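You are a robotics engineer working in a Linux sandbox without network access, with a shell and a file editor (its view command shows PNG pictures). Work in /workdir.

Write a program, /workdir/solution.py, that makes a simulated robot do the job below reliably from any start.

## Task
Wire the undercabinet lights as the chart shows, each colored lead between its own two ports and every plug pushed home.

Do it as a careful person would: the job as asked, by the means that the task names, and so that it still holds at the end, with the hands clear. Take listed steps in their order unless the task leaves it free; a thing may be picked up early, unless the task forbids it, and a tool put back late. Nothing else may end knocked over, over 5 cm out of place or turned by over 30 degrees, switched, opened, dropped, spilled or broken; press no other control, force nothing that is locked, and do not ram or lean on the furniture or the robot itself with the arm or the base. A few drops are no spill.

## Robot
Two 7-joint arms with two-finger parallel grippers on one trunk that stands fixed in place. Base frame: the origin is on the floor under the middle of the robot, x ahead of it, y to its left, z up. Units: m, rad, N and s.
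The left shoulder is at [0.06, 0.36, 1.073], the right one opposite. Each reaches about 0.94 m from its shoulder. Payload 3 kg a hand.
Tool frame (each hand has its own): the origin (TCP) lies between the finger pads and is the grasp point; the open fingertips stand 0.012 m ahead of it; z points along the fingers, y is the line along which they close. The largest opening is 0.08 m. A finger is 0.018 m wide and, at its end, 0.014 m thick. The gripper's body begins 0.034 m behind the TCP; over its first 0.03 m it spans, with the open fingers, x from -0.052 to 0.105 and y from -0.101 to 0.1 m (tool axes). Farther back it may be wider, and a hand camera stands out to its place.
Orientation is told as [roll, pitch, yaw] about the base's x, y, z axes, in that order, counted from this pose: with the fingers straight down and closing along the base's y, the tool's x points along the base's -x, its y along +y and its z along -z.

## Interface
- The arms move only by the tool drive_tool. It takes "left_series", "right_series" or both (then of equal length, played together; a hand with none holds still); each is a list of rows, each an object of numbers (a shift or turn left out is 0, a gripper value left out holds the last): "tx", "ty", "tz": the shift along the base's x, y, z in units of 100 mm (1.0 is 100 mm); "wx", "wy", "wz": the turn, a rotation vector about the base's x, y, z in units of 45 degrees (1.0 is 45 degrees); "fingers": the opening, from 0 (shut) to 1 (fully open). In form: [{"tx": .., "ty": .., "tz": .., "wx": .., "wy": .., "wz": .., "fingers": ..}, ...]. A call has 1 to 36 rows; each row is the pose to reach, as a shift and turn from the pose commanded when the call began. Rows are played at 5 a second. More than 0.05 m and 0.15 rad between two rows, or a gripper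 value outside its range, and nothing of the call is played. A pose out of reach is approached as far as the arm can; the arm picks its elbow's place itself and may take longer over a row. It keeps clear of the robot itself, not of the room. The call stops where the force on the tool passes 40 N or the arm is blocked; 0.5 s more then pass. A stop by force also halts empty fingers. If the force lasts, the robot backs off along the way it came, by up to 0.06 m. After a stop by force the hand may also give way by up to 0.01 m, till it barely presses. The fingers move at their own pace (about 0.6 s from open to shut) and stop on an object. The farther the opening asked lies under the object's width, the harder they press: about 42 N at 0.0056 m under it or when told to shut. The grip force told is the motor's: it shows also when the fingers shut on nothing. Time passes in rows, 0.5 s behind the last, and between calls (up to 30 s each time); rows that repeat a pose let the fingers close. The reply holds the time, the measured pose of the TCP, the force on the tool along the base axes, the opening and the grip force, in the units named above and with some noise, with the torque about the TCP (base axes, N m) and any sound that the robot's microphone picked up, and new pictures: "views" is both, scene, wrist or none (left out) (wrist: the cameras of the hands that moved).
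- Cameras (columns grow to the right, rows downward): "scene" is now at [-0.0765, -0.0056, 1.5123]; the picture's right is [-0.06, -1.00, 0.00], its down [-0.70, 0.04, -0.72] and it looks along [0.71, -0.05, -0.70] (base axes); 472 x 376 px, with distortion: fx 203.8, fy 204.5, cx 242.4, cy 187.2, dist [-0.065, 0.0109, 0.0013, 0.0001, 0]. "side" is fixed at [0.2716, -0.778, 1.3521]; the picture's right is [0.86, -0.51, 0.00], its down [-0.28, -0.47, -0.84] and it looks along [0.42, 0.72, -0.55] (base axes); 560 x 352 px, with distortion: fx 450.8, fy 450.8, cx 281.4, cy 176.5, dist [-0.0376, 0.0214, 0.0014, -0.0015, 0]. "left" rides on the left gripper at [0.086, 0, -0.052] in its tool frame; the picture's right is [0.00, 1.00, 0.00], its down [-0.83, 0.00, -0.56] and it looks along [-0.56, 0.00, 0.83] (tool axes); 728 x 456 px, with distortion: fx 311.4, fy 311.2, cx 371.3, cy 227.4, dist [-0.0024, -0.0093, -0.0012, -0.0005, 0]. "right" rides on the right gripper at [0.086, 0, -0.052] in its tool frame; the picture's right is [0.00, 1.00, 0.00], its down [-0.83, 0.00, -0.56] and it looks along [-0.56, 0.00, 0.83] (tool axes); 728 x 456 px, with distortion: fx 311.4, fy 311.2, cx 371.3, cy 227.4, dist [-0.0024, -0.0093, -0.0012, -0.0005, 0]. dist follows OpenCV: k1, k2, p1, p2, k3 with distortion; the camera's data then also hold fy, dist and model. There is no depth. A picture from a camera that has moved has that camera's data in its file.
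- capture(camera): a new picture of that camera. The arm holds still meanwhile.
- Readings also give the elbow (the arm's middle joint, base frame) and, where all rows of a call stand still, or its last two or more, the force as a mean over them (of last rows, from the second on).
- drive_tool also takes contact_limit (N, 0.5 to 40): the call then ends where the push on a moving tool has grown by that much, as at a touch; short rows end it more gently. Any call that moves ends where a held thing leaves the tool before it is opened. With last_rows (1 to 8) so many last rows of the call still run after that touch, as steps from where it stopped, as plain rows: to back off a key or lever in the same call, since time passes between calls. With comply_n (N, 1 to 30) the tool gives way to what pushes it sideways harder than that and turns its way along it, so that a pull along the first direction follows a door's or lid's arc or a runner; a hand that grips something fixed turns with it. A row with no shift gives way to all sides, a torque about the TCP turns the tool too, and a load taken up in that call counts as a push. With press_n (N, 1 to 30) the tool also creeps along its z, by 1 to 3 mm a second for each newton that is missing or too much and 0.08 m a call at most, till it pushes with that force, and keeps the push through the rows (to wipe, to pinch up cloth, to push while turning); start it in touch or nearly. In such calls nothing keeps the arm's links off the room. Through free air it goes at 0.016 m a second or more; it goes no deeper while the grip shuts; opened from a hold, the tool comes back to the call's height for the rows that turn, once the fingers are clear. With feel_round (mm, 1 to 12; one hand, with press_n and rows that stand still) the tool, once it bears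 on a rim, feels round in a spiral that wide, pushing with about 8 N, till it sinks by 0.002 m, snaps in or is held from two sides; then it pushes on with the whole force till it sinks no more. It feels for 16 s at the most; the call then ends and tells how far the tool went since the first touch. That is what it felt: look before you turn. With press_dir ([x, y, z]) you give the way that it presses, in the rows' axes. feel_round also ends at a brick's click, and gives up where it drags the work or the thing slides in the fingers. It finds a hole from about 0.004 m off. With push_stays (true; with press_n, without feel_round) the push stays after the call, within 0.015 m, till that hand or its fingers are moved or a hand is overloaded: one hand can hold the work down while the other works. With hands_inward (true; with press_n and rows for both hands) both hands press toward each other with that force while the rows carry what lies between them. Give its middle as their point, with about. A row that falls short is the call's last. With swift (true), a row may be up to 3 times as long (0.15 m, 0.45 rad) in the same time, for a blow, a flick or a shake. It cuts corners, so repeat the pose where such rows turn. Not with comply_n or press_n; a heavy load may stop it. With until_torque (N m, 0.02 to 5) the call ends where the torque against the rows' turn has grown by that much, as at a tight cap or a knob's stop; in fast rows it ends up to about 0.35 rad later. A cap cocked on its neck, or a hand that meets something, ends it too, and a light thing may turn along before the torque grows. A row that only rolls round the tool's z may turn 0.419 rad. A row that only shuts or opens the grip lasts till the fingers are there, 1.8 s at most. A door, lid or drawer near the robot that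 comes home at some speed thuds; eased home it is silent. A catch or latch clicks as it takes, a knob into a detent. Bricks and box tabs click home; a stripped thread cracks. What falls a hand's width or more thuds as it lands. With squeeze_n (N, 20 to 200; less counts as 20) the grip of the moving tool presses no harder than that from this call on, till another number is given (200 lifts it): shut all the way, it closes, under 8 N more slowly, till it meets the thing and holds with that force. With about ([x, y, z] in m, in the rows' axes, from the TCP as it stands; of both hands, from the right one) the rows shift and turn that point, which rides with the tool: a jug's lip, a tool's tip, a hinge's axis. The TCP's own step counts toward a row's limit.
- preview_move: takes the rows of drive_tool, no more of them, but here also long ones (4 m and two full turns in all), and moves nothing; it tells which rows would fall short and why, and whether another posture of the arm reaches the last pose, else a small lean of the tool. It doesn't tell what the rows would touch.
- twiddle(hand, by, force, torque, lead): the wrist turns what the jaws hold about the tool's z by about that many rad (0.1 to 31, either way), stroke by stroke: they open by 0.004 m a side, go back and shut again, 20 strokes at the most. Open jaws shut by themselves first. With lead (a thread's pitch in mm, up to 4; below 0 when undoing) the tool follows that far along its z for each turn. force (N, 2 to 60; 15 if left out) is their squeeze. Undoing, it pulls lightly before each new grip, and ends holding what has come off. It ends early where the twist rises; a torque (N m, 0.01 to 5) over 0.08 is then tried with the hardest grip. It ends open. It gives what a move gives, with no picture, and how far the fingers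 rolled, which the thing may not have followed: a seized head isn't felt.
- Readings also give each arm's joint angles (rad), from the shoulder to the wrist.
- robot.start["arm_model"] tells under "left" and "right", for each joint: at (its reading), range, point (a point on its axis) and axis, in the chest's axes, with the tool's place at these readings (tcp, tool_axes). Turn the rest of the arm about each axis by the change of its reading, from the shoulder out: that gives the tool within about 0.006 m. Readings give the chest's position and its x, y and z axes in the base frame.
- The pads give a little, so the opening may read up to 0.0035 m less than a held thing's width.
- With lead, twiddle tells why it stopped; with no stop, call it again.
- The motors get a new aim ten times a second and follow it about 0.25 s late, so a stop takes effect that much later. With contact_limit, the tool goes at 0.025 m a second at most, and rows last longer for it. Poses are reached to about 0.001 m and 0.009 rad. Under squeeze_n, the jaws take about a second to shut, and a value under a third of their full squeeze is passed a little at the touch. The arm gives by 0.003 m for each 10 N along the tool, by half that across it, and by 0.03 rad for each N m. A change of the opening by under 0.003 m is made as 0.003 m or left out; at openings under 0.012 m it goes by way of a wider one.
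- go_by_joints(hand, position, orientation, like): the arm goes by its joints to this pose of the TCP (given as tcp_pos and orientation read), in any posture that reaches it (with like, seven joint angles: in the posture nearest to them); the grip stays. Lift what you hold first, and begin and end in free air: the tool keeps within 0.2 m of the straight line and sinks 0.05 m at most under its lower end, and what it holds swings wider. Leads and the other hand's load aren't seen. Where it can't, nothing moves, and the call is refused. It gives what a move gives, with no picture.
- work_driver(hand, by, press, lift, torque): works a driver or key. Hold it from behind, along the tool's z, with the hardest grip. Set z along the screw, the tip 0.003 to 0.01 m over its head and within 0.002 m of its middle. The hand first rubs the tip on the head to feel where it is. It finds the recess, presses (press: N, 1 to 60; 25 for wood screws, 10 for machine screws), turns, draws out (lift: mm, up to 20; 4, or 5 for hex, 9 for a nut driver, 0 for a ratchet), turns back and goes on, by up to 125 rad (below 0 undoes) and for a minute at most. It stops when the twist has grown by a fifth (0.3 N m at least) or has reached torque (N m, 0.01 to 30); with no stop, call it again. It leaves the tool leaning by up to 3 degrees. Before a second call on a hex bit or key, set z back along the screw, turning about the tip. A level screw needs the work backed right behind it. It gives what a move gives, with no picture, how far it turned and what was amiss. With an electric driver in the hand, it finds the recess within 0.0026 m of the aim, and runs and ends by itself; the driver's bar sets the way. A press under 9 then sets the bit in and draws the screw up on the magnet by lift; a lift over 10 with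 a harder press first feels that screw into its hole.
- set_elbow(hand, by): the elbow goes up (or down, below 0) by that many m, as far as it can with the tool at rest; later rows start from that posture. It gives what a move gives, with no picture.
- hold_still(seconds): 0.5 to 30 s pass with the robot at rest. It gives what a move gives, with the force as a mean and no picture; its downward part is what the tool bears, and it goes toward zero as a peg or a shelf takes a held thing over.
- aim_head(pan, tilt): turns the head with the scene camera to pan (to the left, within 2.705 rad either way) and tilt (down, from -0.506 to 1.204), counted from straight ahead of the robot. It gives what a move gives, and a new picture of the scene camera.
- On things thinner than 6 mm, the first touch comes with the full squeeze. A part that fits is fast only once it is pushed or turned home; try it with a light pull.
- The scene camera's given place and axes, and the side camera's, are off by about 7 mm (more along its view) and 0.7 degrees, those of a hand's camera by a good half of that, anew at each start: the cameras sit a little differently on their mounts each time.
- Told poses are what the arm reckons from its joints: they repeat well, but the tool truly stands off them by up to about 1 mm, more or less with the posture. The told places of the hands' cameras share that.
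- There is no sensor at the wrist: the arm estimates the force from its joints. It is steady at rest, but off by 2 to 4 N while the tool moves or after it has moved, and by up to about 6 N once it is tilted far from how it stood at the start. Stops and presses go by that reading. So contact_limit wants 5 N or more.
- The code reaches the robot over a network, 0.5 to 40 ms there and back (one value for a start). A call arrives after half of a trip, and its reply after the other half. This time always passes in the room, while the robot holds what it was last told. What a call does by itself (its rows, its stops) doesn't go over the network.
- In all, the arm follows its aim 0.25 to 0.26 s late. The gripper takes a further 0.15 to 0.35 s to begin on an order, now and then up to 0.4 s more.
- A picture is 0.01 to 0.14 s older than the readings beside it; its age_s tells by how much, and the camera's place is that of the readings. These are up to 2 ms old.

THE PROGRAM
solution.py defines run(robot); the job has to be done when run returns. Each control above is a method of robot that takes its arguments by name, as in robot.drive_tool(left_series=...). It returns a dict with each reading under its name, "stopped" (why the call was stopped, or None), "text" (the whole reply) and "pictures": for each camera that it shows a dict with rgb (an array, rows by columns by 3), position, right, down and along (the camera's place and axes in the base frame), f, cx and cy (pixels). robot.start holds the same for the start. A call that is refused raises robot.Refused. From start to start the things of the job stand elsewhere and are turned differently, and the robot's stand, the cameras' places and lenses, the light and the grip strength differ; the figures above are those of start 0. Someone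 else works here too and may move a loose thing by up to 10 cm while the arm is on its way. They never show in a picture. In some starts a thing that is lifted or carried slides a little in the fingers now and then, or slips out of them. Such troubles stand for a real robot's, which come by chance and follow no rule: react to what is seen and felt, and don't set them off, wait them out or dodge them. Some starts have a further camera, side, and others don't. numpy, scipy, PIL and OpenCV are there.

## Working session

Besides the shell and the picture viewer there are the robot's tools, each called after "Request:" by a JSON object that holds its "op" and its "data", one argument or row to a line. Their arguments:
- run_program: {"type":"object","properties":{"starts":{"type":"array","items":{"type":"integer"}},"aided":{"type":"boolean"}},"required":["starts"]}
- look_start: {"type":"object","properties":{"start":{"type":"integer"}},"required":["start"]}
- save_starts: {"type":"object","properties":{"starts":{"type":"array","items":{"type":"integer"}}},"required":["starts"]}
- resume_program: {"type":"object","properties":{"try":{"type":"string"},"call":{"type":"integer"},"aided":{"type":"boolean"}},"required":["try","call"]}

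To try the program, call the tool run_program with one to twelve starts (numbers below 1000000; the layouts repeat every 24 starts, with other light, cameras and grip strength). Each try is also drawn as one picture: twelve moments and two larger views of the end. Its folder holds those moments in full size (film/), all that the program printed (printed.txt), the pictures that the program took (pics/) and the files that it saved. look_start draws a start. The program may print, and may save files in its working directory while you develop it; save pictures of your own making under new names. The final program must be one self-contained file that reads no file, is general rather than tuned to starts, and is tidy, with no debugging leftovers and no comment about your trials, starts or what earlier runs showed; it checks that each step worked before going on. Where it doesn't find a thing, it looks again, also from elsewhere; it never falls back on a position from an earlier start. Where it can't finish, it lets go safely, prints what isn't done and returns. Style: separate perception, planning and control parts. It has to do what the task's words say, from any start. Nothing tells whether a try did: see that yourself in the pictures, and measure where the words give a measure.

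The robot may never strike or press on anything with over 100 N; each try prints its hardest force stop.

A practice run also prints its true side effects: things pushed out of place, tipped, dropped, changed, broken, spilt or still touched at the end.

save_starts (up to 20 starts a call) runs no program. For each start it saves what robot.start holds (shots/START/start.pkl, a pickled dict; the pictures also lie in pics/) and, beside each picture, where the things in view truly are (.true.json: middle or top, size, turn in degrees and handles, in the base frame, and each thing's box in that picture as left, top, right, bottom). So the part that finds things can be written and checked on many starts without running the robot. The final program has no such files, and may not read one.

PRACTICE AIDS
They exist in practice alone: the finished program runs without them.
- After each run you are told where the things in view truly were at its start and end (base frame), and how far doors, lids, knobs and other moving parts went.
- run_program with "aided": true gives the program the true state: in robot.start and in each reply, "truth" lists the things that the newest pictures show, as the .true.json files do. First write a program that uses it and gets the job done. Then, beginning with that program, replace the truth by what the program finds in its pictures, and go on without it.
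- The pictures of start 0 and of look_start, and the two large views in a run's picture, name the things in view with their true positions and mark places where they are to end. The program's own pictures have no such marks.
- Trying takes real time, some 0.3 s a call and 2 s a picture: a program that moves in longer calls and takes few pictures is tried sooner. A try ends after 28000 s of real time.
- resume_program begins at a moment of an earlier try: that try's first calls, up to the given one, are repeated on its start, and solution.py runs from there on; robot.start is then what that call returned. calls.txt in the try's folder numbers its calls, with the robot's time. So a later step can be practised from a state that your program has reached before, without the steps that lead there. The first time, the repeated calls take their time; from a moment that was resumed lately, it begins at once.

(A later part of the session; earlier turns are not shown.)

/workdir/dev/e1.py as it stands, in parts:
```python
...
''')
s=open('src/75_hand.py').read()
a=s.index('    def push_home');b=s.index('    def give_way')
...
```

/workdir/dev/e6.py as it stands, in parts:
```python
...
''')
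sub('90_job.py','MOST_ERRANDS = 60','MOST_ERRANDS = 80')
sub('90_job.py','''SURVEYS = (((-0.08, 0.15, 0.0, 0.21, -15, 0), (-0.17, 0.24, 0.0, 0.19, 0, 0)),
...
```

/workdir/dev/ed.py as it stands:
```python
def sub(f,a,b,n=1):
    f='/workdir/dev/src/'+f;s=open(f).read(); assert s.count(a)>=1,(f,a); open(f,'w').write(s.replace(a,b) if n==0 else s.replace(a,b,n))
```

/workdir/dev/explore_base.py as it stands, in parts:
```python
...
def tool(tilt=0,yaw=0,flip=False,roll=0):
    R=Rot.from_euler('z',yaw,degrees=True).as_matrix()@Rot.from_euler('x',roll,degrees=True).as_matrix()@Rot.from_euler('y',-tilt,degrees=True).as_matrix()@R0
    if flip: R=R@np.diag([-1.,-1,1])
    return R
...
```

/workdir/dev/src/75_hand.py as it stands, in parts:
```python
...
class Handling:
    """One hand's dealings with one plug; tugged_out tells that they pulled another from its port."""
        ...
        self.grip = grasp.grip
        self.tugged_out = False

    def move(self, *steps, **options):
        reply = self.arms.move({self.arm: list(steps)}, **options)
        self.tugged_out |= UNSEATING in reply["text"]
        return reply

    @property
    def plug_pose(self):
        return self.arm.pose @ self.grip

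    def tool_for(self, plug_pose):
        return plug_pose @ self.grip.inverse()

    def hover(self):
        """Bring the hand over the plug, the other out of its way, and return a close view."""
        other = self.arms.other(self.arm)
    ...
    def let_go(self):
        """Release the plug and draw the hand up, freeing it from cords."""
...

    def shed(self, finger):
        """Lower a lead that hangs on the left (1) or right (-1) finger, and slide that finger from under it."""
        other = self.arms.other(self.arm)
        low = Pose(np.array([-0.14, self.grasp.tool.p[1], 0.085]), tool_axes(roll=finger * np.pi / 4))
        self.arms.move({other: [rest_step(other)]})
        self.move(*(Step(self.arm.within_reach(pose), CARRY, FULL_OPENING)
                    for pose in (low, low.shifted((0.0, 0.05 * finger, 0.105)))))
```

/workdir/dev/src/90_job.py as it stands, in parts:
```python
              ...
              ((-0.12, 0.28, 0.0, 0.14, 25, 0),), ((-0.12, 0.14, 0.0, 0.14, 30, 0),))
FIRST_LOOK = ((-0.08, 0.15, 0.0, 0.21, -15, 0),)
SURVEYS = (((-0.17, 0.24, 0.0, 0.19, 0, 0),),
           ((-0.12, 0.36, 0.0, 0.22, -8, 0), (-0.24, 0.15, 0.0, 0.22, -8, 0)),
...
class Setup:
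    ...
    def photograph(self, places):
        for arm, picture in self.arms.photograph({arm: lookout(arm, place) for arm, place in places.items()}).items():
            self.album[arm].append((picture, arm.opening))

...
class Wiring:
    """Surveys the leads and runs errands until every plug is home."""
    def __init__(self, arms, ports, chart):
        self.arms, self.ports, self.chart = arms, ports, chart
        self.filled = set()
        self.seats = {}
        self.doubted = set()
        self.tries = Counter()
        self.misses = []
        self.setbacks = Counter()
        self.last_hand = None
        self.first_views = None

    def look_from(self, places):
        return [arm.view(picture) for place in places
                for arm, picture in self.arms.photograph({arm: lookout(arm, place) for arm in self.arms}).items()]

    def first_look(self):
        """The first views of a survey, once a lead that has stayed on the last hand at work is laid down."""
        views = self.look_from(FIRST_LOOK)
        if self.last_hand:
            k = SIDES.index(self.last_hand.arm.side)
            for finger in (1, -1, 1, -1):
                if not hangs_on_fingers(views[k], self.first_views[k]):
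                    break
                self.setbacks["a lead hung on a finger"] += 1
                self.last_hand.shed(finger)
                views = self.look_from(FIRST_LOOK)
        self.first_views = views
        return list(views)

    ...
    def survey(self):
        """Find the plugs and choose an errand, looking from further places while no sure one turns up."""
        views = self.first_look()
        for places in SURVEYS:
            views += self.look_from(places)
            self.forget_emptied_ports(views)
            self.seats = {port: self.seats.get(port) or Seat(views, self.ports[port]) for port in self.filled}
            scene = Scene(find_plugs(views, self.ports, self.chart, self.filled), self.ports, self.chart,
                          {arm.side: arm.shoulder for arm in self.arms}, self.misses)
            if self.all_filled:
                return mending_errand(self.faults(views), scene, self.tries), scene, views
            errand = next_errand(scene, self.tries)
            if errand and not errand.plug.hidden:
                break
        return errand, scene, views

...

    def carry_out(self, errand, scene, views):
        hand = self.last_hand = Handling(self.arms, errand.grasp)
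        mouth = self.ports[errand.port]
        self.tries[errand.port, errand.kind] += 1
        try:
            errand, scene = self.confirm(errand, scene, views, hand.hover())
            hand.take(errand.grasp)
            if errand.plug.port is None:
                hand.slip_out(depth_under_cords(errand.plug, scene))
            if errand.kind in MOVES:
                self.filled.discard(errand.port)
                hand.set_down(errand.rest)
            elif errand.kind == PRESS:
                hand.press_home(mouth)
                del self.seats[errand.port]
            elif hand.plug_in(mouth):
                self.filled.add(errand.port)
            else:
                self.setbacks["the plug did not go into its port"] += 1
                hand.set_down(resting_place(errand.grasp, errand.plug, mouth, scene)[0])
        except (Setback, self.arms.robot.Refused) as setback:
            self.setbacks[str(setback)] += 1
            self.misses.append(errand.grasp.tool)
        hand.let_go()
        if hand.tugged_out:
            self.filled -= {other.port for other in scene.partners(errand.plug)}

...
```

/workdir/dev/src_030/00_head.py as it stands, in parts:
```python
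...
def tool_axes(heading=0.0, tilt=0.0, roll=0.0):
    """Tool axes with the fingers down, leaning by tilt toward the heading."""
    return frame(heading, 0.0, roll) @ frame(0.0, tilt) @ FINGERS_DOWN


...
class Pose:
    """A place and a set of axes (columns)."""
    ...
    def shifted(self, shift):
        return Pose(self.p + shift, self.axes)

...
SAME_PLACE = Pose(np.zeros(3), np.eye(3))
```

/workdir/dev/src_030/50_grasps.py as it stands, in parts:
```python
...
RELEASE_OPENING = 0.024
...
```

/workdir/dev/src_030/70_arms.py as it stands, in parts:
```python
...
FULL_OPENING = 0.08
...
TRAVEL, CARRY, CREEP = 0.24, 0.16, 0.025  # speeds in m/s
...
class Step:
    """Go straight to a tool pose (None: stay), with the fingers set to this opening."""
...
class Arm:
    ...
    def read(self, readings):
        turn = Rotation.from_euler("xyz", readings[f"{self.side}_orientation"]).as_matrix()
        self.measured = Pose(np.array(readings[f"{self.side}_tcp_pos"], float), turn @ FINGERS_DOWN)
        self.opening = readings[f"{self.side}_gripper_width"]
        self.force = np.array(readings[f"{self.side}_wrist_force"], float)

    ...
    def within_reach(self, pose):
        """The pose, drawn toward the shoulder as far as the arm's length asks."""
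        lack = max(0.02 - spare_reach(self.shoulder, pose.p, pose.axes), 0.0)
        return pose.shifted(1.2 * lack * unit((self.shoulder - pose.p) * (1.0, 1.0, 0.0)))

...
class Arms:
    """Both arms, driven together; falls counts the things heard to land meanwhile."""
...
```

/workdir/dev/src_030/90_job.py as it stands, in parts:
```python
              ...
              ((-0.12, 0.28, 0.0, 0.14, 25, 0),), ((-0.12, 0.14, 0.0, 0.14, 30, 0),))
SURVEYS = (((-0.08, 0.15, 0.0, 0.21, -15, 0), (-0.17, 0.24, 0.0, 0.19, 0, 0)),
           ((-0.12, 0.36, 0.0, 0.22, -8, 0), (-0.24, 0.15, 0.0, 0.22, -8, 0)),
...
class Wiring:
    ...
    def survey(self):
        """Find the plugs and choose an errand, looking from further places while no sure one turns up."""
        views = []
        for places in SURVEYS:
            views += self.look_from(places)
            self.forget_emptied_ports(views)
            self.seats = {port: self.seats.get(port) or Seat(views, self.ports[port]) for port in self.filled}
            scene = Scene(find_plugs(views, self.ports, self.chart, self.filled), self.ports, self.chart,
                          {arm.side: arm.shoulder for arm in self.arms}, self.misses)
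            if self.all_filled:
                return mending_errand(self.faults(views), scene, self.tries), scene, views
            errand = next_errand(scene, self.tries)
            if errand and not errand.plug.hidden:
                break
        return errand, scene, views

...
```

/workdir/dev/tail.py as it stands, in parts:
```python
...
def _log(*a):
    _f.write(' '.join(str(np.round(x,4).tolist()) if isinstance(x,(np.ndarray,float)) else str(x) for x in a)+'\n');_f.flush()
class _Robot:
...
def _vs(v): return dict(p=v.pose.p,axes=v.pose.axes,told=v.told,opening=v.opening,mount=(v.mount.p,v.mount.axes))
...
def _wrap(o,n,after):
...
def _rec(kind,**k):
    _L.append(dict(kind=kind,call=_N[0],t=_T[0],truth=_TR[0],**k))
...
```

```bash
cd /workdir/dev; cat src/35_plugs.py
```

```text
def fused_evidence(views, colour, points):
    """The views' evidence for a colour at these places, nearer views counting for more."""
    total, weights = 0.0, 0.15
    for view in views:
        values = sample(view.evidence[colour], view.project(points))
        weight = np.minimum(0.3 / np.linalg.norm(points - view.pose.p, axis=-1), 1.5) ** 2
        total = total + weight * values
        weights = weights + weight * (values != 0.0)
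    return total / weights


def share_of_leads(views, places):
    """How much of the bench top around each place the views show as leads, or do not show."""
    around = [(x, y, CORD_RADIUS) for x, y in itertools.product(np.linspace(-0.027, 0.027, 19), repeat=2)]
    values = np.array([sample(np.max(list(view.evidence.values()), 0), view.project(places[:, None] + around))
                       for view in views])
    return (np.maximum(values, 0.0).mean((0, 2)) + 0.002) / ((values != 0.0).mean((0, 2)) + 0.002)


def outline_model():
    """Points on a plug's edges: place, edge direction, the two faces that meet, and rounding."""
    bevel = 0.0008
    low = np.array([PLUG_REAR, -PLUG_HALF, -PLUG_HALF]) + bevel
    high = np.array([PLUG_FRONT, PLUG_HALF, PLUG_HALF]) - bevel
    rows = []
    for along, first, second in ((0, 1, 2), (1, 0, 2), (2, 0, 1)):
        shares = (0.12, 0.37, 0.63, 0.88) if along == 0 else (0.22, 0.78)
        for a, b, share in itertools.product((0, 1), (0, 1), shares):
            mix = np.zeros(3)
            mix[[along, first, second]] = share, a, b
            faces = np.eye(3)[[first, second]] * [[2 * a - 1], [2 * b - 1]]
            rows.append((low + mix * (high - low), np.eye(3)[along], *faces, bevel))
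    return [np.array(column) for column in zip(*rows)]


OUTLINE = outline_model()
SLEEVE_PLACES = np.repeat([-0.016, -0.019, -0.022], 2)
SLEEVE_RADII = np.repeat([0.0040, 0.0036, 0.0033], 2)
BODY_POINTS = np.array(list(itertools.product(np.linspace(PLUG_REAR + 0.003, PLUG_FRONT - 0.003, 5),
                                              (-0.004, 0.0, 0.004), [0.0])))


def outline(pose, eye):
    """Points on the plug's silhouette as seen from the eye, and its outward normals there."""
    places, directions, first, second, rounding = OUTLINE
    sight = unit(places - pose.inverse().apply(eye))
    on_edge = (sight * first).sum(1) * (sight * second).sum(1) < 0
    normals = unit(np.cross(sight, directions))
    normals *= np.sign((normals * (first + second)).sum(1))[:, None]
    sleeve = SLEEVE_PLACES[:, None] * [1.0, 0.0, 0.0]
    flanks = unit(np.cross(sleeve - pose.inverse().apply(eye), [1.0, 0.0, 0.0]))
    flanks[1::2] *= -1
    points = np.vstack([(places + rounding[:, None] * normals)[on_edge],
                        sleeve + SLEEVE_RADII[:, None] * flanks])
    return pose.apply(points), np.vstack([normals[on_edge], flanks]) @ pose.axes.T


def edge_offsets(view, colour, pose, reach):
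    """Silhouette points, their normals, how far out the seen edge lies, and how clear it is."""
    points, normals = outline(pose, view.pose.p)
    reach = max(reach, 2.5 / view.pixels_per_metre(pose.p))
    steps = np.linspace(-reach, reach, 13)[:, None]
    profile = sample(view.evidence[colour], view.project(points[:, None] + steps * normals[:, None]))
    clarity = ramp(profile[:, :2].mean(1), 0.1, 0.7) * ramp(profile[:, -2:].mean(1), -0.35, -0.85)
    return points, normals, reach * np.trapezoid(profile, axis=1) / 12, clarity


def fit_plug(views, colour, start, spread, expected=None):
    """Fit a plug's pose to its silhouettes.

    spread tells how far the pose may be from the expected one: shifts, then turns, in
    that pose's own axes.  Each view may also be a little off by itself.
    """
    expected = expected or start
    pose, slack = start, np.zeros((len(views), 3))
    for reach in (0.006, 0.005, 0.004, 0.003, 0.0025, 0.002):
        stray = np.r_[(pose.p - expected.p) @ expected.axes,
                      turn_between(expected.axes, pose.axes) @ expected.axes]
        sigmas = np.r_[spread, np.tile([0.0007, 0.0007, 0.0003], len(views))]
        rows, targets = [np.diag(1 / sigmas)], [-np.r_[stray, np.zeros(slack.size)] / sigmas]
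        for k, view in enumerate(views):
            shifted = pose.shifted(view.pose.axes[:, :2] @ slack[k, :2])
            points, normals, offsets, clarity = edge_offsets(view, colour, shifted, reach)
            noise = 0.0003 + 0.6 / view.pixels_per_metre(pose.p)
            weights = clarity / noise / np.hypot(1.0, 2 * (offsets - slack[k, 2]) / reach)
            block = np.zeros((len(points), len(sigmas)))
            block[:, :3] = normals @ expected.axes
            block[:, 3:6] = np.cross(points - shifted.p, normals) @ expected.axes
            block[:, 6 + 3 * k:9 + 3 * k] = np.c_[normals @ view.pose.axes[:, :2], np.ones(len(points))]
            rows.append(block * weights[:, None])
            targets.append((offsets + block[:, 6 + 3 * k:8 + 3 * k] @ slack[k, :2]) * weights)
        step = np.linalg.lstsq(np.vstack(rows), np.concatenate(targets), rcond=None)[0]
        pose = Pose(pose.p + expected.axes @ step[:3],
                    Rotation.from_rotvec(expected.axes @ step[3:6]).as_matrix() @ pose.axes)
        slack = step[6:].reshape(-1, 3)
    return pose


def plug_likeness(views, colour, pose):
    """From 0 to 1: how well the colour fills the plug's body and ends at its outline."""
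    filled = fused_evidence(views, colour, pose.apply(BODY_POINTS)).mean()
    edges = [clarity * ramp(abs(offsets), 0.003, 0.001)
             for view in views if sample(view.clear, view.project(pose.p)) > 0.5
             for _, _, offsets, clarity in [edge_offsets(view, colour, pose, 0.004)]]
    return max(filled, 0.0) * np.sqrt(np.concatenate(edges).mean()) if edges else 0.0


def plug_guesses(views, colour):
    """Rough poses of level plugs of this colour, the likeliest first."""
    step = 0.002
    xs, ys = np.arange(-BENCH_DEPTH - 0.03, 0.02, step), np.arange(-BENCH_HALF_WIDTH, BENCH_HALF_WIDTH, step)
    inside = np.vstack([BODY_POINTS[:, :2], [(x, 0.0) for x in (-0.014, -0.018, -0.022, -0.026)] * 2])
    outside = np.array([(x, sign * y) for sign in (-1, 1) for x, y in (
        (0.022, 0.005), (0.01, 0.012), (0.001, 0.012), (-0.008, 0.012), (-0.019, 0.008), (-0.023, 0.007))])
    headings = np.arange(24) * np.pi / 12
    cells = np.einsum("hij,nj->hni", frame(headings)[:, :2, :2], np.vstack([inside, outside])) / step
    weights = np.r_[np.full(len(inside), 0.6 / len(inside)), np.full(len(outside), -0.4 / len(outside))]
    found = []
    for height in (PLUG_HALF, 0.016, 0.026, 0.036):
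        grid = ((xs[0], ys[0], height), (step, 0.0, 0.0), (0.0, step, 0.0), (len(xs), len(ys)))
        layers = np.array([view.flatten(view.evidence[colour], *grid) for view in views])
        level = layers.sum(0) / ((layers != 0).sum(0, dtype=np.float32) + 0.15)
        centres = np.argwhere(cv2.blur(level, (5, 5)) > 0.3)[:, ::-1]
        if len(centres):
            scores = sample(level, centres[:, None, None] + cells) @ weights - 3.0 * height
            found += [(row.max(), (xs[i], ys[j], height), headings[row.argmax()])
                      for (i, j), row in zip(centres, scores)]
    guesses = []
    for score, place, heading in sorted(found, reverse=True):
        if score > 0.25 and all(np.hypot(*(place - other.p)[:2]) > 0.013 for other in guesses):
            guesses.append(Pose(np.array(place), frame(heading)))
    return guesses


LYING_FLAT = np.array([0.01, 0.01, 0.0002, 0.005, 0.005, 0.5])
LYING_ANYHOW = np.array([0.01, 0.01, 0.008, 0.06, 0.15, 0.5])
PROPPED_UP = np.array([0.01, 0.01, 0.008, 0.3, 0.3, 0.5])


def settle_plug(views, colour, guess):
    """The pose of a loose plug, flat on the bench unless the views clearly say otherwise, and its likeness."""
    level = Pose(guess.p, frame(guess.heading))
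    pose = fit_plug(views, colour, guess, LYING_ANYHOW, level)
    if pose.p[2] < PLUG_HALF + 0.003 and abs(pose.rise) < 0.09:
        flat = Pose(np.r_[pose.p[:2], PLUG_HALF], frame(pose.heading))
        pose = fit_plug(views, colour, pose, LYING_FLAT, flat)
    likeness = plug_likeness(views, colour, pose)
    if likeness < 0.6 or pose.rise < -0.3:
        on_its_nose = Pose(np.r_[guess.p[:2], 0.017], frame(guess.heading, -0.65, 0.4))
        propped = fit_plug(views, colour, on_its_nose, PROPPED_UP)
        if propped.rise < -0.63 and (better := plug_likeness(views, colour, propped)) > likeness + 0.03:
            return propped, better
    return pose, likeness


def overlaps(pose, other):
    """Whether a plug at this pose would share its place with the other plug or its sleeve."""
    body = pose.apply([(x, 0.0, 0.0) for x in (-0.008, 0.0, 0.008)])
    whole = other.apply([(x, 0.0, 0.0) for x in np.arange(-0.026, 0.012, 0.004)])
    return np.linalg.norm((body[:, None] - whole) * (1.0, 1.0, 0.5), axis=-1).min() < 0.0095


def find_loose_plugs(views, colour, count, taken):
    """Up to so many poses of plugs of this colour, other than those already taken."""
    found = []
    for guess in plug_guesses(views, colour)[:12]:
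        if not any(overlaps(guess, other) for other in taken + [pose for pose, likeness in found if likeness > 0.6]):
            found.append(settle_plug(views, colour, guess))
    chosen = []
    for pose, likeness in sorted(found, key=lambda entry: -entry[1]):
        if likeness > 0.24 and not any(overlaps(pose, other) for other in taken + chosen):
            chosen.append(pose)
    return chosen[:count]


def trace_cord(views, colour, pose, length=0.55 * CORD_LENGTH, step=0.005, width=70):
    """Follow the cord from a plug's sleeve by a beam search; stop where it is lost."""
    swings, dips = (a.ravel() for a in np.meshgrid(np.linspace(-0.36, 0.36, 7), (-0.13, 0.0, 0.13)))
    bends = 4.0 * swings ** 2 + 5.0 * dips ** 2
    paths = pose.apply([[SLEEVE_END, 0.0, 0.0]])[None]
    headings = np.array([pose.heading + np.pi])
    rises, scores = np.array([-pose.rise]), np.zeros((1, 1))
    for _ in range(round(length / step)):
        heading, rise = (headings[:, None] + swings).ravel(), (rises[:, None] + dips).ravel()
        parents = np.repeat(np.arange(len(paths)), len(swings))
        ends = paths[parents, -1] + step * np.stack(
            [np.cos(heading) * np.cos(rise), np.sin(heading) * np.cos(rise), np.sin(rise)], 1)
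        grounded = ends[:, 2] < CORD_RADIUS
        ends[grounded, 2], rise[grounded] = CORD_RADIUS, 0.0
        seen = fused_evidence(views, colour, np.stack([ends, (ends + paths[parents, -1]) / 2])).mean(0)
        total = (scores[parents, -1] + seen - np.tile(bends, len(paths))
                 - 4.0 * ends[:, 2] - 0.5 * rise ** 2 - 2.0 * (ends[:, 0] > 0))
        order = np.argsort(-total)[:6 * width]
        cells = np.c_[ends[order] / 0.0015, heading[order] / 0.2].round()
        keep = order[np.sort(np.unique(cells, axis=0, return_index=True)[1])[:width]]
        paths = np.concatenate([paths[parents[keep]], ends[keep, None]], 1)
        scores = np.c_[scores[parents[keep]], total[keep]]
        headings, rises = heading[keep], rise[keep]
    return paths[0, :max((scores[0] + 0.25 * np.arange(scores.shape[1])).argmax(), 2) + 1]


@dataclass(frozen=True, eq=False)
class Plug:
    """A plug with its half of the cord.

    gaps are the points of the cord that something covers, and port is the port that the
    plug is home in, if any.  A hidden plug is known only by its cord.
    """

    colour: str
    pose: Pose
    cord: np.ndarray
    gaps: np.ndarray
    port: int | None = None
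    hidden: bool = False


def plug_with_cord(views, colour, pose, port):
    cord = trace_cord(views, colour, pose)
    return Plug(colour, pose, cord, cord[fused_evidence(views, colour, cord) < 0.25], port)


def home_pose(mouth):
    return Pose(mouth - (PLUG_FRONT, 0.0, 0.0), np.eye(3))


def port_evidence(views, colour, mouth):
    """From -1 to 1: how clearly the views show a plug of this colour in the port, home or not."""
    rear = [(x, 0.0, 0.0) for x in np.linspace(SLEEVE_END, PLUG_REAR + 0.006, 8)]
    return fused_evidence(views, colour, home_pose(mouth).apply(rear)).mean()


def pinches_cord(views, colour, mouth):
    """Whether the cord of another, brightly coloured lead comes out from between this plug and its device."""
    rim = mouth + frame(roll=np.linspace(-2.2, 2.2, 23)) @ (-0.002, 0.0, PLUG_HALF + CORD_RADIUS)
    return any(fused_evidence(views, other, rim).max() > 0.55 for other in set(COLOURS) - {colour, "black", "white"})


def hidden_partner(views, plug):
    """The plug at the far end of this one's cord, as far as the cord can be followed."""
    cord = trace_cord(views, plug.colour, plug.pose, CORD_LENGTH)[::-1]
    lost_early = path_length(cord) < 0.5 * CORD_LENGTH
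    if lost_early and plug.port is None:
        return []
    x, y, _ = cord[0] - cord[2]
    axes = frame(np.arctan2(y, x))
    place = np.r_[(cord[0] - SLEEVE_END * axes[:, 0])[:2], max(cord[0, 2], PLUG_HALF)]
    return [Plug(plug.colour, Pose(place, axes), cord[:1 if lost_early else len(cord) // 2], cord[:0], hidden=True)]


def find_plugs(views, ports, chart, filled):
    """All the plugs that can be found; filled holds the ports whose plugs are home."""
    plugs = []
    for colour in COLOURS:
        own = [port for port, wanted in enumerate(chart) if wanted == colour]
        homes = [port for port in own if port in filled]
        poses = [home_pose(ports[port]) for port in homes]
        if len(poses) < 2:
            poses += find_loose_plugs(views, colour, 2 - len(poses), poses)
        for port in own:
            ajar = home_pose(ports[port]).shifted((-0.004, 0.0, 0.0))
            if not any(overlaps(ajar, pose) for pose in poses) and port_evidence(views, colour, ports[port]) > 0.4:
                poses.append(ajar)
        pair = [plug_with_cord(views, colour, pose, port) for pose, port in zip(poses, (homes + [None, None])[:2])]
        plugs += pair + (hidden_partner(views, pair[0]) if len(pair) == 1 else [])
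    return plugs


def seen_again(plug, views):
    """The plug and its cord as these views show them, starting from where they were."""
    if plug.hidden:
        return plug
    pose = settle_plug(views, plug.colour, plug.pose)[0] if plug.port is None else plug.pose
    return plug_with_cord(views, plug.colour, pose, plug.port)


def has_moved(view, plug):
    """Whether a new view shows that the plug or its cord is no longer where it was seen."""
    points = np.vstack([plug.pose.apply(BODY_POINTS), plug.cord])
    near = cv2.dilate(view.evidence[plug.colour], np.ones((9, 9)))
    values = sample(near, view.project(points[np.linalg.norm(points - view.pose.p, axis=1) < 0.25]))
    return (values < -0.6).sum() > 8 + (values > 0.0).sum()


def hangs_on_fingers(view, earlier):
    """Whether a lead hangs on the hand: a change since an earlier view from there, too narrow for a shadow."""

    def disc(size):
        return cv2.getStructuringElement(cv2.MORPH_ELLIPSE, (size, size))

    now, before = (cv2.GaussianBlur(np.log(each.rgb.astype(np.float32) + 20.0), (0, 0), 1.0)
                   for each in (view, earlier))
    change = now - np.clip(now, cv2.erode(before, disc(9)), cv2.dilate(before, disc(9)))
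    ridges = np.maximum(*(cv2.morphologyEx(change, kind, disc(29)) for kind in (cv2.MORPH_TOPHAT, cv2.MORPH_BLACKHAT)))
    narrow = cv2.erode(np.minimum(ridges, abs(change)).max(-1), disc(5)) > 0.4
    at_fingers = cv2.erode(view.clear, np.ones((1, 41))) < 0.5
    pads = int(view.project(np.zeros(3), view.CAMERA_IN_TOOL @ view.mount)[1])
    return (narrow & at_fingers)[pads - 20:-25, 25:-25].sum() > 80


def cross_edge_contrast(view, places, axes):
    """How well the picture shows the three cross edges of a plug, for each of these poses."""
    logs = np.log(cv2.GaussianBlur(view.rgb.astype(np.float32), (0, 0), 0.8) + 12.0)
    steps = cv2.Sobel(logs, -1, 0, 1, ksize=1)
    across, beside_cord = np.linspace(-1.0, 1.0, 8), np.r_[np.linspace(-1.0, -0.75, 4), np.linspace(0.75, 1.0, 4)]
    edges = np.array([[(x, y, z) for y in ys] for x, ys, z in ((PLUG_FRONT, 0.0047 * across, PLUG_HALF),
                                                               (PLUG_REAR, 0.0057 * across, PLUG_HALF),
                                                               (PLUG_REAR, 0.0063 * beside_cord, -PLUG_HALF))])
    points = np.einsum("...ij,ekj->...eki", axes, 0.96 * edges) + places[:, None, None]
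    contrast = np.linalg.norm(np.median(sample(steps, view.project(points)), axis=2), axis=-1)
    return np.tanh(contrast / 0.18) @ (2.0, 1.0, 1.0)


def pin_height_error(view, expected):
    """How much higher than expected the pin of a held plug is."""
    lifts, rises = (a.ravel() for a in np.meshgrid(np.linspace(-0.008, 0.008, 65), np.linspace(-0.42, 0.42, 25)))
    contrast = cross_edge_contrast(view, expected.apply(lifts[:, None] * UP), expected.axes @ frame(0.0, rises))
    best = (contrast - 100.0 * abs(lifts) - 2.9 * abs(rises)).argmax()
    return lifts[best] + PIN_TIP * np.sin(rises[best])


def standing_out(views, ports):
    """For each port: how much farther out than most of the others its plug stands."""
    trials, gaps = np.arange(-0.004, 0.0125, 0.00025), []
    for mouth in ports:
        places = home_pose(mouth).p - np.outer(trials, (1.0, 0.0, 0.0))
        contrast = sum(cross_edge_contrast(view, places, np.eye(3)) / np.linalg.norm(mouth - view.pose.p) ** 4
                       for view in views if sample(view.clear, view.project(mouth + PLUG_HALF * UP)) > 0.5)
        gaps.append(trials[np.argmax(contrast)])
    return gaps - np.median(gaps)


class Patch:
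    """How some points look in a round of views, kept to tell later whether they have moved."""

    SHIFTS = np.array(list(itertools.product(np.arange(-0.005, 0.002, 0.0002), np.linspace(-0.002, 0.002, 9), [0.0])))

    def __init__(self, views, points):
        self.points = points
        self.details = [sample(view.detail, view.project(points)) for view in views]
        self.seen = [sample(view.clear, view.project(points)) for view in views]

    def retreat(self, views):
        """How far the patch seems to have moved away from the devices in a new round of the same views."""
        mismatch = 1e-3 * abs(self.SHIFTS[:, 0])
        for view, detail, seen in zip(views, self.details, self.seen):
            weights = seen * sample(view.clear, view.project(self.points))
            changes = sample(view.detail, view.project(self.points + self.SHIFTS[:, None])) - detail
            nearness = np.linalg.norm(self.points[0] - view.pose.p) ** -3
            mismatch += nearness * np.tanh((changes ** 2).sum(-1) / 0.05) @ weights
        return -self.SHIFTS[mismatch.argmin(), 0]


class Seat:
    """How a plug and the device's front above it looked when the plug had just gone home."""

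    def __init__(self, views, mouth):
        across = np.linspace(-1.0, 1.0, 13)
        top = [(x, 0.006 * y, PLUG_HALF) for x in np.arange(PLUG_REAR, PLUG_FRONT - 0.001, 0.001) for y in across]
        sleeve = [(x, 0.005 * y, 0.003) for x in np.arange(SLEEVE_END, PLUG_REAR, 0.001) for y in across]
        front = [(0.0, 0.014 * y, z) for z in np.arange(0.012, 0.032, 0.001) for y in across]
        self.plug = Patch(views, home_pose(mouth).apply(top + sleeve))
        self.front = Patch(views, mouth + front)

    def has_shifted(self, views):
        """Whether a new round of the same views shows that tugs on the cord have moved the plug."""
        return abs(self.plug.retreat(views) - self.front.retreat(views)) > 0.0007
```

```bash
cd /workdir/dev; cat t84.py; cat x1.py; cat tail.py; cat mkresume.py; cat resume.py; sed -n 1,110p src/10_view.py
```

```text
from t81 import *
def sc(wide,narrow,thr=0.3):
    now,before=(cv2.GaussianBlur(np.log(v.rgb.astype(np.float32)+20.0),(0,0),1.0) for v in (wide,narrow))
    ch=np.maximum(now-cv2.dilate(before,disc(5)),cv2.erode(before,disc(5))-now).max(-1)
    clear=wide.clear*narrow.clear
    free=cv2.erode(clear,disc(15))>0.5
    m=cv2.erode(ch*free,disc(5))
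    return m
if __name__=='__main__':
    T=[]
    for r in ('045','046','047','048'):
        fs=sorted(glob.glob(f'../runs/{r}_*/pics/*_left.png'))[-6:]
        for k in (0,2,4):
            L=lambda:(View(picture(fs[k]),0.08),View(picture(fs[k+1]),0.024))
            a,b=L();m=sc(a,b);print(r,k,[(int((m>t).sum())) for t in (0.2,0.3,0.4)],[int((sc(*[recolour(v,c) for v in L()])>0.3).sum()) for c in 'kw'])
            im=a.rgb.copy();im[m>0.3]=(255,0,255);im[cv2.erode(a.clear*b.clear,disc(15))<0.5]//=2;T.append(cv2.resize(im[::-1,::-1],None,fx=0.6,fy=0.6))
    save(grid(T,3))

def run(robot):
    arms=Arms(robot)
    for a in arms: a.bench=Pose(np.array([0.80,0.0,0.74]),np.eye(3))
    arm=min(arms,key=lambda a:a.pose.p[2]);start=arm.pose
    def go(*steps,**o):
        r=arms.move({arm:list(steps)},**o)
        print('stop' if r['stopped'] else '','thud' if 'thud' in r['text'] else '',arm.opening,end='|')
    def pair():
        for o in (0.08,0.024): go(Step(opening=o),Step(),look=True)
    go(Step(backed_off(start,0.012),CARRY),Step(backed_off(start,0.11-start.p[2]),CARRY,0.08),contact_limit=TAUT)
    pair()
    for s in (1,-1):
        low=Pose(np.array([-0.14,start.p[1],0.085]),tool_axes(roll=s*np.pi/4))
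        go(Step(low,CARRY,0.08),Step(low.shifted((0,0.05*s,0.06)),CARRY))
        pair()


# ---- development logging ----
import pickle as _pk, time as _tm, traceback as _tb
_L=[];_N=[0];_T=[0.0];_f=open('log.txt','w');_JOB=[None];_TR=[None]
def _log(*a):
    _f.write(' '.join(str(np.round(x,4).tolist()) if isinstance(x,(np.ndarray,float)) else str(x) for x in a)+'\n');_f.flush()
class _Robot:
    def __init__(s,r): s.r=r;s.start=r.start;s.Refused=r.Refused
    def __getattr__(s,n):
        def call(**k):
            rep=getattr(s.r,n)(**k);_N[0]+=1;_T[0]=rep.get('time_s',_T[0])
            if rep.get('truth'): _TR[0]=rep['truth']
            o={a:b for a,b in k.items() if not a.endswith('_series')}
            x=[l for l in rep['text'].split('\n') if any(w in l for w in('heard','short','felt','feel','note'))]
            sd=[a[:-7] for a in k if a.endswith('_series')]
            _log('  #%d'%_N[0],n,'t',_T[0],[(a[0],len(k[a+'_series'])) for a in sd],o or '',*[(np.array(rep[a+'_tcp_pos']).tolist(),np.round(rep[a+'_wrist_force']).tolist(),rep[a+'_gripper_width']) for a in sd if len(sd)==1],rep.get('stopped') or '',x or '')
            return rep
        return call
def _pp(p): return '%s h%.0f r%.0f'%(np.round(p.p*1000,1).tolist(),np.degrees(p.heading),np.degrees(p.rise))
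def _vs(v): return dict(p=v.pose.p,axes=v.pose.axes,told=v.told,opening=v.opening,mount=(v.mount.p,v.mount.axes))
def _ps(p): return (p.colour,p.pose.p,p.pose.axes,p.cord,p.port,p.hidden,p.gaps)
def _es(e): return dict(kind=e.kind,plug=_ps(e.plug),port=e.port,side=e.grasp.side,tool=(e.grasp.tool.p,e.grasp.tool.axes),opening=e.grasp.opening,tail=e.grasp.tail,widths=e.grasp.widths,grip=(e.grasp.grip.p,e.grasp.grip.axes),cost=e.cost,rest=e.rest and (e.rest.p,e.rest.axes))
def _el(e): return '%s->%d %s %s cost %.2f plug %s open %.0f tilt %.0f tw %.0f grip %s'%(e.plug.colour,e.port,e.grasp.side,e.kind.upper() if e.rest is None else e.kind.upper()+' '+_pp(e.rest@e.grasp.grip) if e.kind!=TOW else 'TOW tail %.0f from %s to %s'%(1000*e.grasp.tail,(e.grasp.tool.p*1000).round(),(e.rest.p*1000).round()),e.cost,_pp(e.plug.pose),e.grasp.opening*1000,np.degrees(np.arcsin(e.grasp.grip.axes[2,0])),np.degrees(wrap((e.grasp.tool@e.grasp.grip).heading-e.plug.pose.heading)),np.round(e.grasp.grip.p*1000,1).tolist())
def _wrap(o,n,after):
    f=o[n] if isinstance(o,dict) else getattr(o,n)
    def g(*a,**k):
        t=_tm.process_time()
        try: r=f(*a,**k)
        except (Setback,Trouble) as e:
            _log('!!',n,type(e).__name__,e);raise
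        after(r,_tm.process_time()-t,*a);return r
    o.__setitem__(n,g) if isinstance(o,dict) else setattr(o,n,g)
def _rec(kind,**k):
    _L.append(dict(kind=kind,call=_N[0],t=_T[0],truth=_TR[0],**k))
def _a_view(r,t,v,pic,*a): v.told=(tuple(pic['position']),tuple(pic['along']),_N[0])
_wrap(View,'__init__',_a_view)
def _a_cal(r,t,j,*a): _log('calibrated',t,*[(a.side,np.round(a.mount.p*1000,1).tolist(),np.round(a.bench.p*1000,1).tolist(),float(round(np.degrees(a.bench.heading),2))) for a in j.arms])
_wrap(Setup,'find_bench',_a_cal);_wrap(Setup,'find_ports',_a_cal);_wrap(Setup,'read_chart',lambda *a:0)
def _a_ports(r,t,j):
    _log('ports',r[0][:,1],r[0][0,2],''.join(c[0] if c!='black' else 'k' for c in r[1]));_rec('setup',ports=r[0],chart=r[1],arms={a.side:(a.mount.p,a.mount.axes,a.bench.p,a.bench.axes) for a in j.arms})
_wrap(Setup,'ports_and_chart',_a_ports)
def _a_survey(r,t,j):
    e,scene,views=r;plugs=scene.plugs;_log('SURVEY',sum(x['kind']=='survey' for x in _L),'cpu %.1f'%t,'views',len(views),'plugs',len(plugs),[p.colour for p in plugs if p.hidden] or '','filled',sorted(j.filled),e and _el(e));_rec('survey',views=[_vs(v) for v in views],plugs=[_ps(p) for p in plugs],errand=e and _es(e),filled=set(j.filled),tries=dict(j.tries),misses=[(m.p,m.axes) for m in j.misses])
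_wrap(Wiring,'survey',_a_survey)
def _a_look(r,t,j,places):
    if places is INSPECTION:
        _rec('inspect',views=[_vs(v) for v in r]);_log('INSPECT',(1000*standing_out(r,j.ports)).round(1).tolist())
_wrap(Wiring,'look_from',_a_look)
def _a_hover(r,t,h): _rec('hover',view=_vs(r))
_wrap(Handling,'hover',_a_hover)
def _a_conf(r,t,*a): _log(' confirm cpu %.1f'%t,_el(r[0]));_rec('confirm',errand=_es(r[0]))
_wrap(Wiring,'confirm',_a_conf);Wiring.confirm=staticmethod(Wiring.confirm)
_wrap(Handling,'take',lambda r,t,h,e:_rec('take',tool=(h.arm.pose.p,h.arm.pose.axes),grip=(h.grip.p,h.grip.axes)))
def _a_line(r,t,h,m): _rec('line',view=_vs(r),tool=(h.arm.pose.p,h.arm.pose.axes),grip=(h.grip.p,h.grip.axes),side=h.arm.side)
_wrap(Handling,'line_up',_a_line);_wrap(globals(),'pin_height_error',lambda r,*a:abs(r)>0.0015 and _log(' PIN %.1f'%(1000*r)))
def _a_push(r,t,h,m): _log(' PUSH','ok' if r else 'FAILED',_pp(h.plug_pose));_rec('push',ok=r,tool=(h.arm.pose.p,h.arm.pose.axes))
_wrap(Handling,'push_home',_a_push);_wrap(Handling,'set_down',lambda *a:0);_wrap(Handling,'withdraw',lambda r,*a:r or _log(' STUCK'));_wrap(Handling,'let_go',lambda r,t,h,*a:h.tugged_out and _log(' POPPED'))
_wrap(Handling,'press_home',lambda r,t,h,m:_log(' PRESS',_pp(h.plug_pose),h.arm.force.round()))
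_wrap(Seat,'has_shifted',lambda r,t,s,v:r and _log(' CREPT y %.3f by %.1f'%(s.plug.points[:,1].mean(),1000*(s.plug.retreat(v)-s.front.retreat(v)))))
_wrap(Handling,'slip_out',lambda r,t,h,d:d>0 and not h.grasp.on_cord and _log(' SLIP %.0f'%(1000*d)))
_wrap(globals(),'pinches_cord',lambda r,t,v,c,m:r and _log(' PINCH',c))
_run=run
def run(robot):
    try: _run(_Robot(robot))
    except Exception: _log(_tb.format_exc());print(_tb.format_exc()[-600:])
    _log('END',_T[0]);_pk.dump(_L,open('log.pkl','wb'))
_wrap(Handling,'release',lambda r,t,h:_tb.extract_stack()[-3].name=='press_afresh' and _log(' AFRESH'))
_wrap(Handling,'shed',lambda r,t,h,f:_log(' SHED',f))
from lib import *
# mkresume.py run:survey ... -> resume.py (appended to the dev build)
D=[]
for a in sys.argv[1:]:
    name,k=a.split(':');R=Run(name.replace('_','_start'));e=R.of('survey')[int(k)][1];s=R.of('setup')[0][1]
    D.append(dict(t=e['t'],ports=s['ports'].tolist(),chart=list(s['chart']),arms={k:[x.tolist() for x in v] for k,v in s['arms'].items()},filled=sorted(e['filled'])))
    print(a,'call',e['call'],'t',e['t'],[l.strip()[:60] for l in open(R.dir+'/calls.txt') if l.split() and l.split()[0].rstrip(':.')==str(e['call'])])
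open('resume.py','w').write('_D=%r\n'%D+'''
_d=[None]
def _pc(j):
    d=_d[0]=min(_D,key=lambda d:abs(d['t']-j.arms.robot.start['time_s']));_log('RESUME',d['t'],j.arms.robot.start['time_s'])
    for a in j.arms:
        v=list(map(np.array,d['arms'][a.side]));a.mount=Pose(*v[:2]);a.bench=Pose(*v[2:])
    return np.array(d['ports']),d['chart']
Setup.__init__=lambda j,arms:setattr(j,'arms',arms)
Setup.ports_and_chart=_pc;_wrap(Setup,'ports_and_chart',_a_ports)
_wrap(Wiring,'__init__',lambda r,t,j,*a:j.filled.update(_d[0]['filled']))
MOST_ERRANDS=12
''')
_D=[{'t': 463.4, 'ports': [[0.0, 0.330499999999903, 0.03450000000000002], [0.0, 0.2604999999999107, 0.03450000000000002], [0.0, 0.1949999999999179, 0.03450000000000002], [0.0, 0.14999999999992286, 0.03450000000000002], [0.0, 0.10499999999992782, 0.03450000000000002], [0.0, 0.026499999999936463, 0.03450000000000002], [0.0, -0.04900000000005522, 0.03450000000000002], [0.0, -0.09400000000005027, 0.03450000000000002], [0.0, -0.1390000000000453, 0.03450000000000002], [0.0, -0.1835000000000404, 0.03450000000000002], [0.0, -0.2590000000000321, 0.03450000000000002], [0.0, -0.35000000000002207, 0.03450000000000002]], 'chart': ['red', 'yellow', 'red', 'yellow', 'black', 'blue', 'black', 'blue', 'green', 'white', 'white', 'green'], 'arms': {'left': [[-0.004820840954991858, 0.006230028946208633, 0.00021533130168138696], [[0.9999743285325441, -0.0020041814367993166, 0.006879355540718994], [0.002039587804445932, 0.9999846915861379, -0.005143605249665821], [-0.0068689415105376685, 0.0051575042554343475, 0.9999631082156881]], [0.8009049766191931, 0.04444313215535551, 0.7399], [[0.999996045374616, 0.0028123362403785915, 0.0], [-0.0028123362403785915, 0.999996045374616, 0.0], [0.0, 0.0, 0.9999999999999998]]], 'right': [[-0.0003647264005342257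, -0.001375224613492621, -0.002789659389249941], [[0.9999825233162043, 0.005098530586972135, 0.00299299983473711], [-0.005099632679854312, 0.9999869317329633, 0.0003607073949802294], [-0.002991121643729774, -0.00037596429077916833, 0.9999954559107578]], [0.7986533289886477, 0.04593977702298856, 0.7407], [[0.9999948439336971, -0.0032112468015690556, 0.0], [0.003211246801569055, 0.999994843933697, 0.0], [0.0, 0.0, 0.9999999999999998]]]}, 'filled': [0, 1, 2, 3, 4, 5, 6, 7, 9, 10, 11]}]

_d=[None]
def _pc(j):
    d=_d[0]=min(_D,key=lambda d:abs(d['t']-j.arms.robot.start['time_s']));_log('RESUME',d['t'],j.arms.robot.start['time_s'])
    for a in j.arms:
        v=list(map(np.array,d['arms'][a.side]));a.mount=Pose(*v[:2]);a.bench=Pose(*v[2:])
    return np.array(d['ports']),d['chart']
Setup.__init__=lambda j,arms:setattr(j,'arms',arms)
Setup.ports_and_chart=_pc;_wrap(Setup,'ports_and_chart',_a_ports)
_wrap(Wiring,'__init__',lambda r,t,j,*a:j.filled.update(_d[0]['filled']))
MOST_ERRANDS=12
# --------------------------------------------------------------------------------------
# Perception: pictures and the cameras' mounts
# --------------------------------------------------------------------------------------


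def sample(image, pixels):
    """Bilinear samples of an image at pixel places of any shape; zero outside it."""
    flat = np.asarray(pixels, np.float32).reshape(-1, 2)
    padded = np.zeros(((len(flat) // 1024 + 1) * 1024, 2), np.float32)
    padded[:len(flat)] = flat
    values = cv2.remap(image, padded.reshape(-1, 1024, 2), None, cv2.INTER_LINEAR)
    tail = image.shape[2:]
    return values.reshape((-1,) + tail)[:len(flat)].reshape(pixels.shape[:-1] + tail)


def told_camera_pose(picture):
    u, _, vt = np.linalg.svd(np.array([picture[k] for k in ("right", "down", "along")]).T)
    return Pose(np.array(picture["position"], float), u @ vt)


class View:
    """An undistorted picture of a hand camera, with the camera's pose."""

    CAMERA_IN_TOOL = Pose(np.array([0.086, 0.0, -0.052]),
                          np.array([[0.0, -0.828, -0.561], [1.0, 0.0, 0.0], [0.0, -0.561, 0.828]]))

    def __init__(self, picture, opening, mount=SAME_PLACE, base=SAME_PLACE):
        """The mount corrects the told pose; base is the robot's base in the working frame."""
        self.matrix = np.array([[picture["f"], 0.0, picture["cx"]],
                                [0.0, picture.get("fy", picture["f"]), picture["cy"]],
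                                [0.0, 0.0, 1.0]])
        self.rgb = cv2.undistort(np.ascontiguousarray(picture["rgb"]), self.matrix,
                                 np.array(picture.get("dist", np.zeros(5)), float))
        self.opening = opening
        self.mount = mount
        self.pose = base @ told_camera_pose(picture) @ mount

    def project(self, points, pose=None):
        pose = pose or self.pose
        local = (np.asarray(points) - pose.p) @ pose.axes
        depth = np.maximum(local[..., 2:], 1e-4)
        return local[..., :2] / depth * self.matrix.diagonal()[:2] + self.matrix[:2, 2]

    def local_rays(self, pixels):
        flat = (np.asarray(pixels, float) - self.matrix[:2, 2]) / self.matrix.diagonal()[:2]
        return unit(np.concatenate([flat, np.ones(flat.shape[:-1] + (1,))], -1))

    def rays(self, pixels):
        return self.local_rays(pixels) @ self.pose.axes.T

    def pixels_per_metre(self, point):
        return self.matrix[0, 0] / max((point - self.pose.p) @ self.pose.axes[:, 2], 1e-3)

    def flatten(self, image, origin, step_right, step_down, size):
        """The image as it lies on a plane; size is (columns, rows)."""
        grid = np.stack([step_right, step_down, np.asarray(origin) - self.pose.p], 1)
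        return cv2.warpPerspective(image, self.matrix @ self.pose.axes.T @ grid, size,
                                   flags=cv2.INTER_LINEAR | cv2.WARP_INVERSE_MAP)

    @cached_property
    def clear(self):
        """One where the picture is not hidden by the hand's own fingers."""
        mask = np.zeros(self.rgb.shape[:2], np.float32)
        mask[3:-3, 3:-3] = 1.0
        camera = self.CAMERA_IN_TOOL @ self.mount
        inner = self.opening / 2 - 0.001
        for sign, (low, high) in itertools.product((-1, 1), ((0, 1), (1, 2))):
            levels = ((0.0135, 0.0, 0.017), (-0.007, 0.0, 0.017), (-0.036, 0.009, 0.034))
            corners = [(x, sign * (inner + y), z) for z, *ys in (levels[low], levels[high])
                       for y in ys for x in (-0.011, 0.011)]
            outline = cv2.convexHull(self.project(corners, camera).round().astype(np.int32))
            cv2.fillConvexPoly(mask, outline, 0.0)
        return mask

    @cached_property
    def detail(self):
        logs = np.log(self.rgb.astype(np.float32) + 12.0)
        return cv2.GaussianBlur(logs, (0, 0), 0.8) - cv2.GaussianBlur(logs, (0, 0), 3.0)

    @cached_property
    def evidence(self):
        return colour_evidence(self)


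def matched_features(views):
    """Rows for what two views have in common: both views' numbers and a ray of each."""
    sift = cv2.SIFT_create(1500, contrastThreshold=0.012, enable_precise_upscale=True)
    rays, codes = [], []
    for view in views:
        mask = cv2.erode(view.clear, np.ones((25, 25))).astype(np.uint8)
        points, described = sift.detectAndCompute(cv2.cvtColor(view.rgb, cv2.COLOR_RGB2GRAY), mask)
        rays.append(view.local_rays(np.reshape([point.pt for point in points], (-1, 2))))
        codes.append(described)
    rows = [np.r_[i, j, rays[i][best.queryIdx], rays[j][best.trainIdx]]
            for i, j in itertools.combinations(range(len(views)), 2) if min(len(rays[i]), len(rays[j])) > 1
            for best, second in cv2.BFMatcher().knnMatch(codes[i], codes[j], k=2)
            if best.distance < 0.75 * second.distance]
    return np.reshape(rows, (-1, 8))


def tracked_patches(views, origin, step_right, step_down, size):
    """Rows like those of matched_features, but finer, for a plane that is roughly known."""
    grid = (origin, step_right, step_down, size)
    flats, masks = [], []
    for view in views:
        grey = np.log(view.flatten(view.rgb, *grid).mean(2, dtype=np.float32) + 12.0)
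        detail = cv2.GaussianBlur(grey, (0, 0), 1.2) - cv2.GaussianBlur(grey, (0, 0), 6.0)
        flats.append((128 + 127 * np.tanh(detail / 0.1)).astype(np.uint8))
        masks.append(cv2.erode(view.flatten(view.clear, *grid), np.ones((31, 31))) > 0.99)
```

```bash
cd /workdir/dev; cp -r src src_037; cat > e7.py <<'EOF'
from ed import sub
import re
s=open('src/35_plugs.py').read()
a=s.index('def hangs_on_fingers');b=s.index('def cross_edge_contrast')
s=s[:a]+'''def change_with_fingers(wide, narrow):
    """How many pixels, other than the fingers' own, differ between views with the hand open and nearly shut."""

    def disc(size):
        return cv2.getStructuringElement(cv2.MORPH_ELLIPSE, (size, size))

    first, second = (cv2.GaussianBlur(np.log(view.rgb.astype(np.float32) + 20.0), (0, 0), 1.0)
                     for view in (wide, narrow))
    change = np.maximum(first - cv2.dilate(second, disc(5)), cv2.erode(second, disc(5)) - first).max(-1)
    return (cv2.erode(change * cv2.erode(wide.clear * narrow.clear, disc(15)), disc(5)) > 0.4).sum()


'''+s[b:]
open('src/35_plugs.py','w').write(s)
s=open('src/75_hand.py').read()
a=s.index('    def shed(self')
s=s[:a]+'''    def is_snagged(self):
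        """Whether a lead hangs on the hand, which shows in that it moves with the fingers."""
        views = [self.arm.view(self.arms.photograph({self.arm: [Step(opening=opening)]})[self.arm])
                 for opening in (FULL_OPENING, RELEASE_OPENING)]
        return change_with_fingers(*views) > 100

    def shed(self, finger):
        """Lower a lead that hangs on the left (1) or right (-1) finger, and slide that finger from under it."""
        low = Pose(np.array([-0.14, self.grasp.tool.p[1], 0.085]), tool_axes(roll=finger * np.pi / 4))
        self.move(*(Step(self.arm.within_reach(pose), CARRY, FULL_OPENING)
                    for pose in (low, low.shifted((0.0, 0.05 * finger, 0.06)))))


'''
open('src/75_hand.py','w').write(s)
s=open('src/90_job.py').read()
a=s.index('    def first_look');b=s.index('    @property\n    def all_filled')
s=s[:a]+s[b:]
open('src/90_job.py','w').write(s)
sub('90_job.py','''        self.last_hand = None
        self.first_views = None
''','')
sub('90_job.py','views = self.first_look()','views = []')
sub('90_job.py','hand = self.last_hand = Handling','hand = Handling')
sub('90_job.py','''FIRST_LOOK = ((-0.08, 0.15, 0.0, 0.21, -15, 0),)
SURVEYS = (((-0.17, 0.24, 0.0, 0.19, 0, 0),),''','''SURVEYS = (((-0.08, 0.15, 0.0, 0.21, -15, 0), (-0.17, 0.24, 0.0, 0.19, 0, 0)),''')
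sub('90_job.py','''        hand.let_go()
''','''        self.free_hand(hand)
''')
sub('90_job.py','''    def carry_out(self''','''    def free_hand(self, hand):
        """Let go, and lay down any lead that has stayed on a finger."""
        hand.let_go()
        for finger in (1, -1, 1, -1):
            if not hand.is_snagged():
                break
            self.setbacks["a lead hung on a finger"] += 1
            hand.shed(finger)

    def carry_out(self''')
EOF
python e7.py; diff <(sed -n 1,25p src/90_job.py) <(sed -n 1,25p src_030/90_job.py); grep -n RELEASE_OPENING src/*.py | head -3
cat >> tail.py <<'EOF'
def _a_chg(r,t,a,b):
    _log(' SNAG' if r>100 else ' free',int(r));_rec('snag',views=[_vs(a),_vs(b)],score=int(r))
_wrap(globals(),'change_with_fingers',_a_chg)
EOF
cat > x2.py <<'EOF'

def run(robot):
    from types import SimpleNamespace as NS
    arms=Arms(_Robot(robot))
    for a in arms: a.bench=Pose(np.array([0.80,0.0,0.74]),np.eye(3))
    arm=min(arms,key=lambda a:a.pose.p[2])
    hand=Handling(arms,NS(side=arm.side,grip=SAME_PLACE,tool=arm.pose))
    w=Wiring(arms,None,None);w.free_hand(hand);f=arms.falls
    w.look_from(SURVEYS[0][:1])
    print([e['score'] for e in _L if e['kind']=='snag'],'falls',f,arms.falls,'pop',hand.tugged_out)
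EOF
./build.sh dev dev/x2.py
```

```text
5c5
< MOST_ERRANDS = 80
---
> MOST_ERRANDS = 60
src/50_grasps.py:18:RELEASE_OPENING = 0.024
src/50_grasps.py:234:        at_port = extra + fixture_cost(places, axes, np.full(len(places), RELEASE_OPENING))
src/75_hand.py:187:        self.move(Step(self.arm.pose, CARRY), Step(opening=max(self.arm.opening, RELEASE_OPENING)), pressing=True)
2088 solution.py
```

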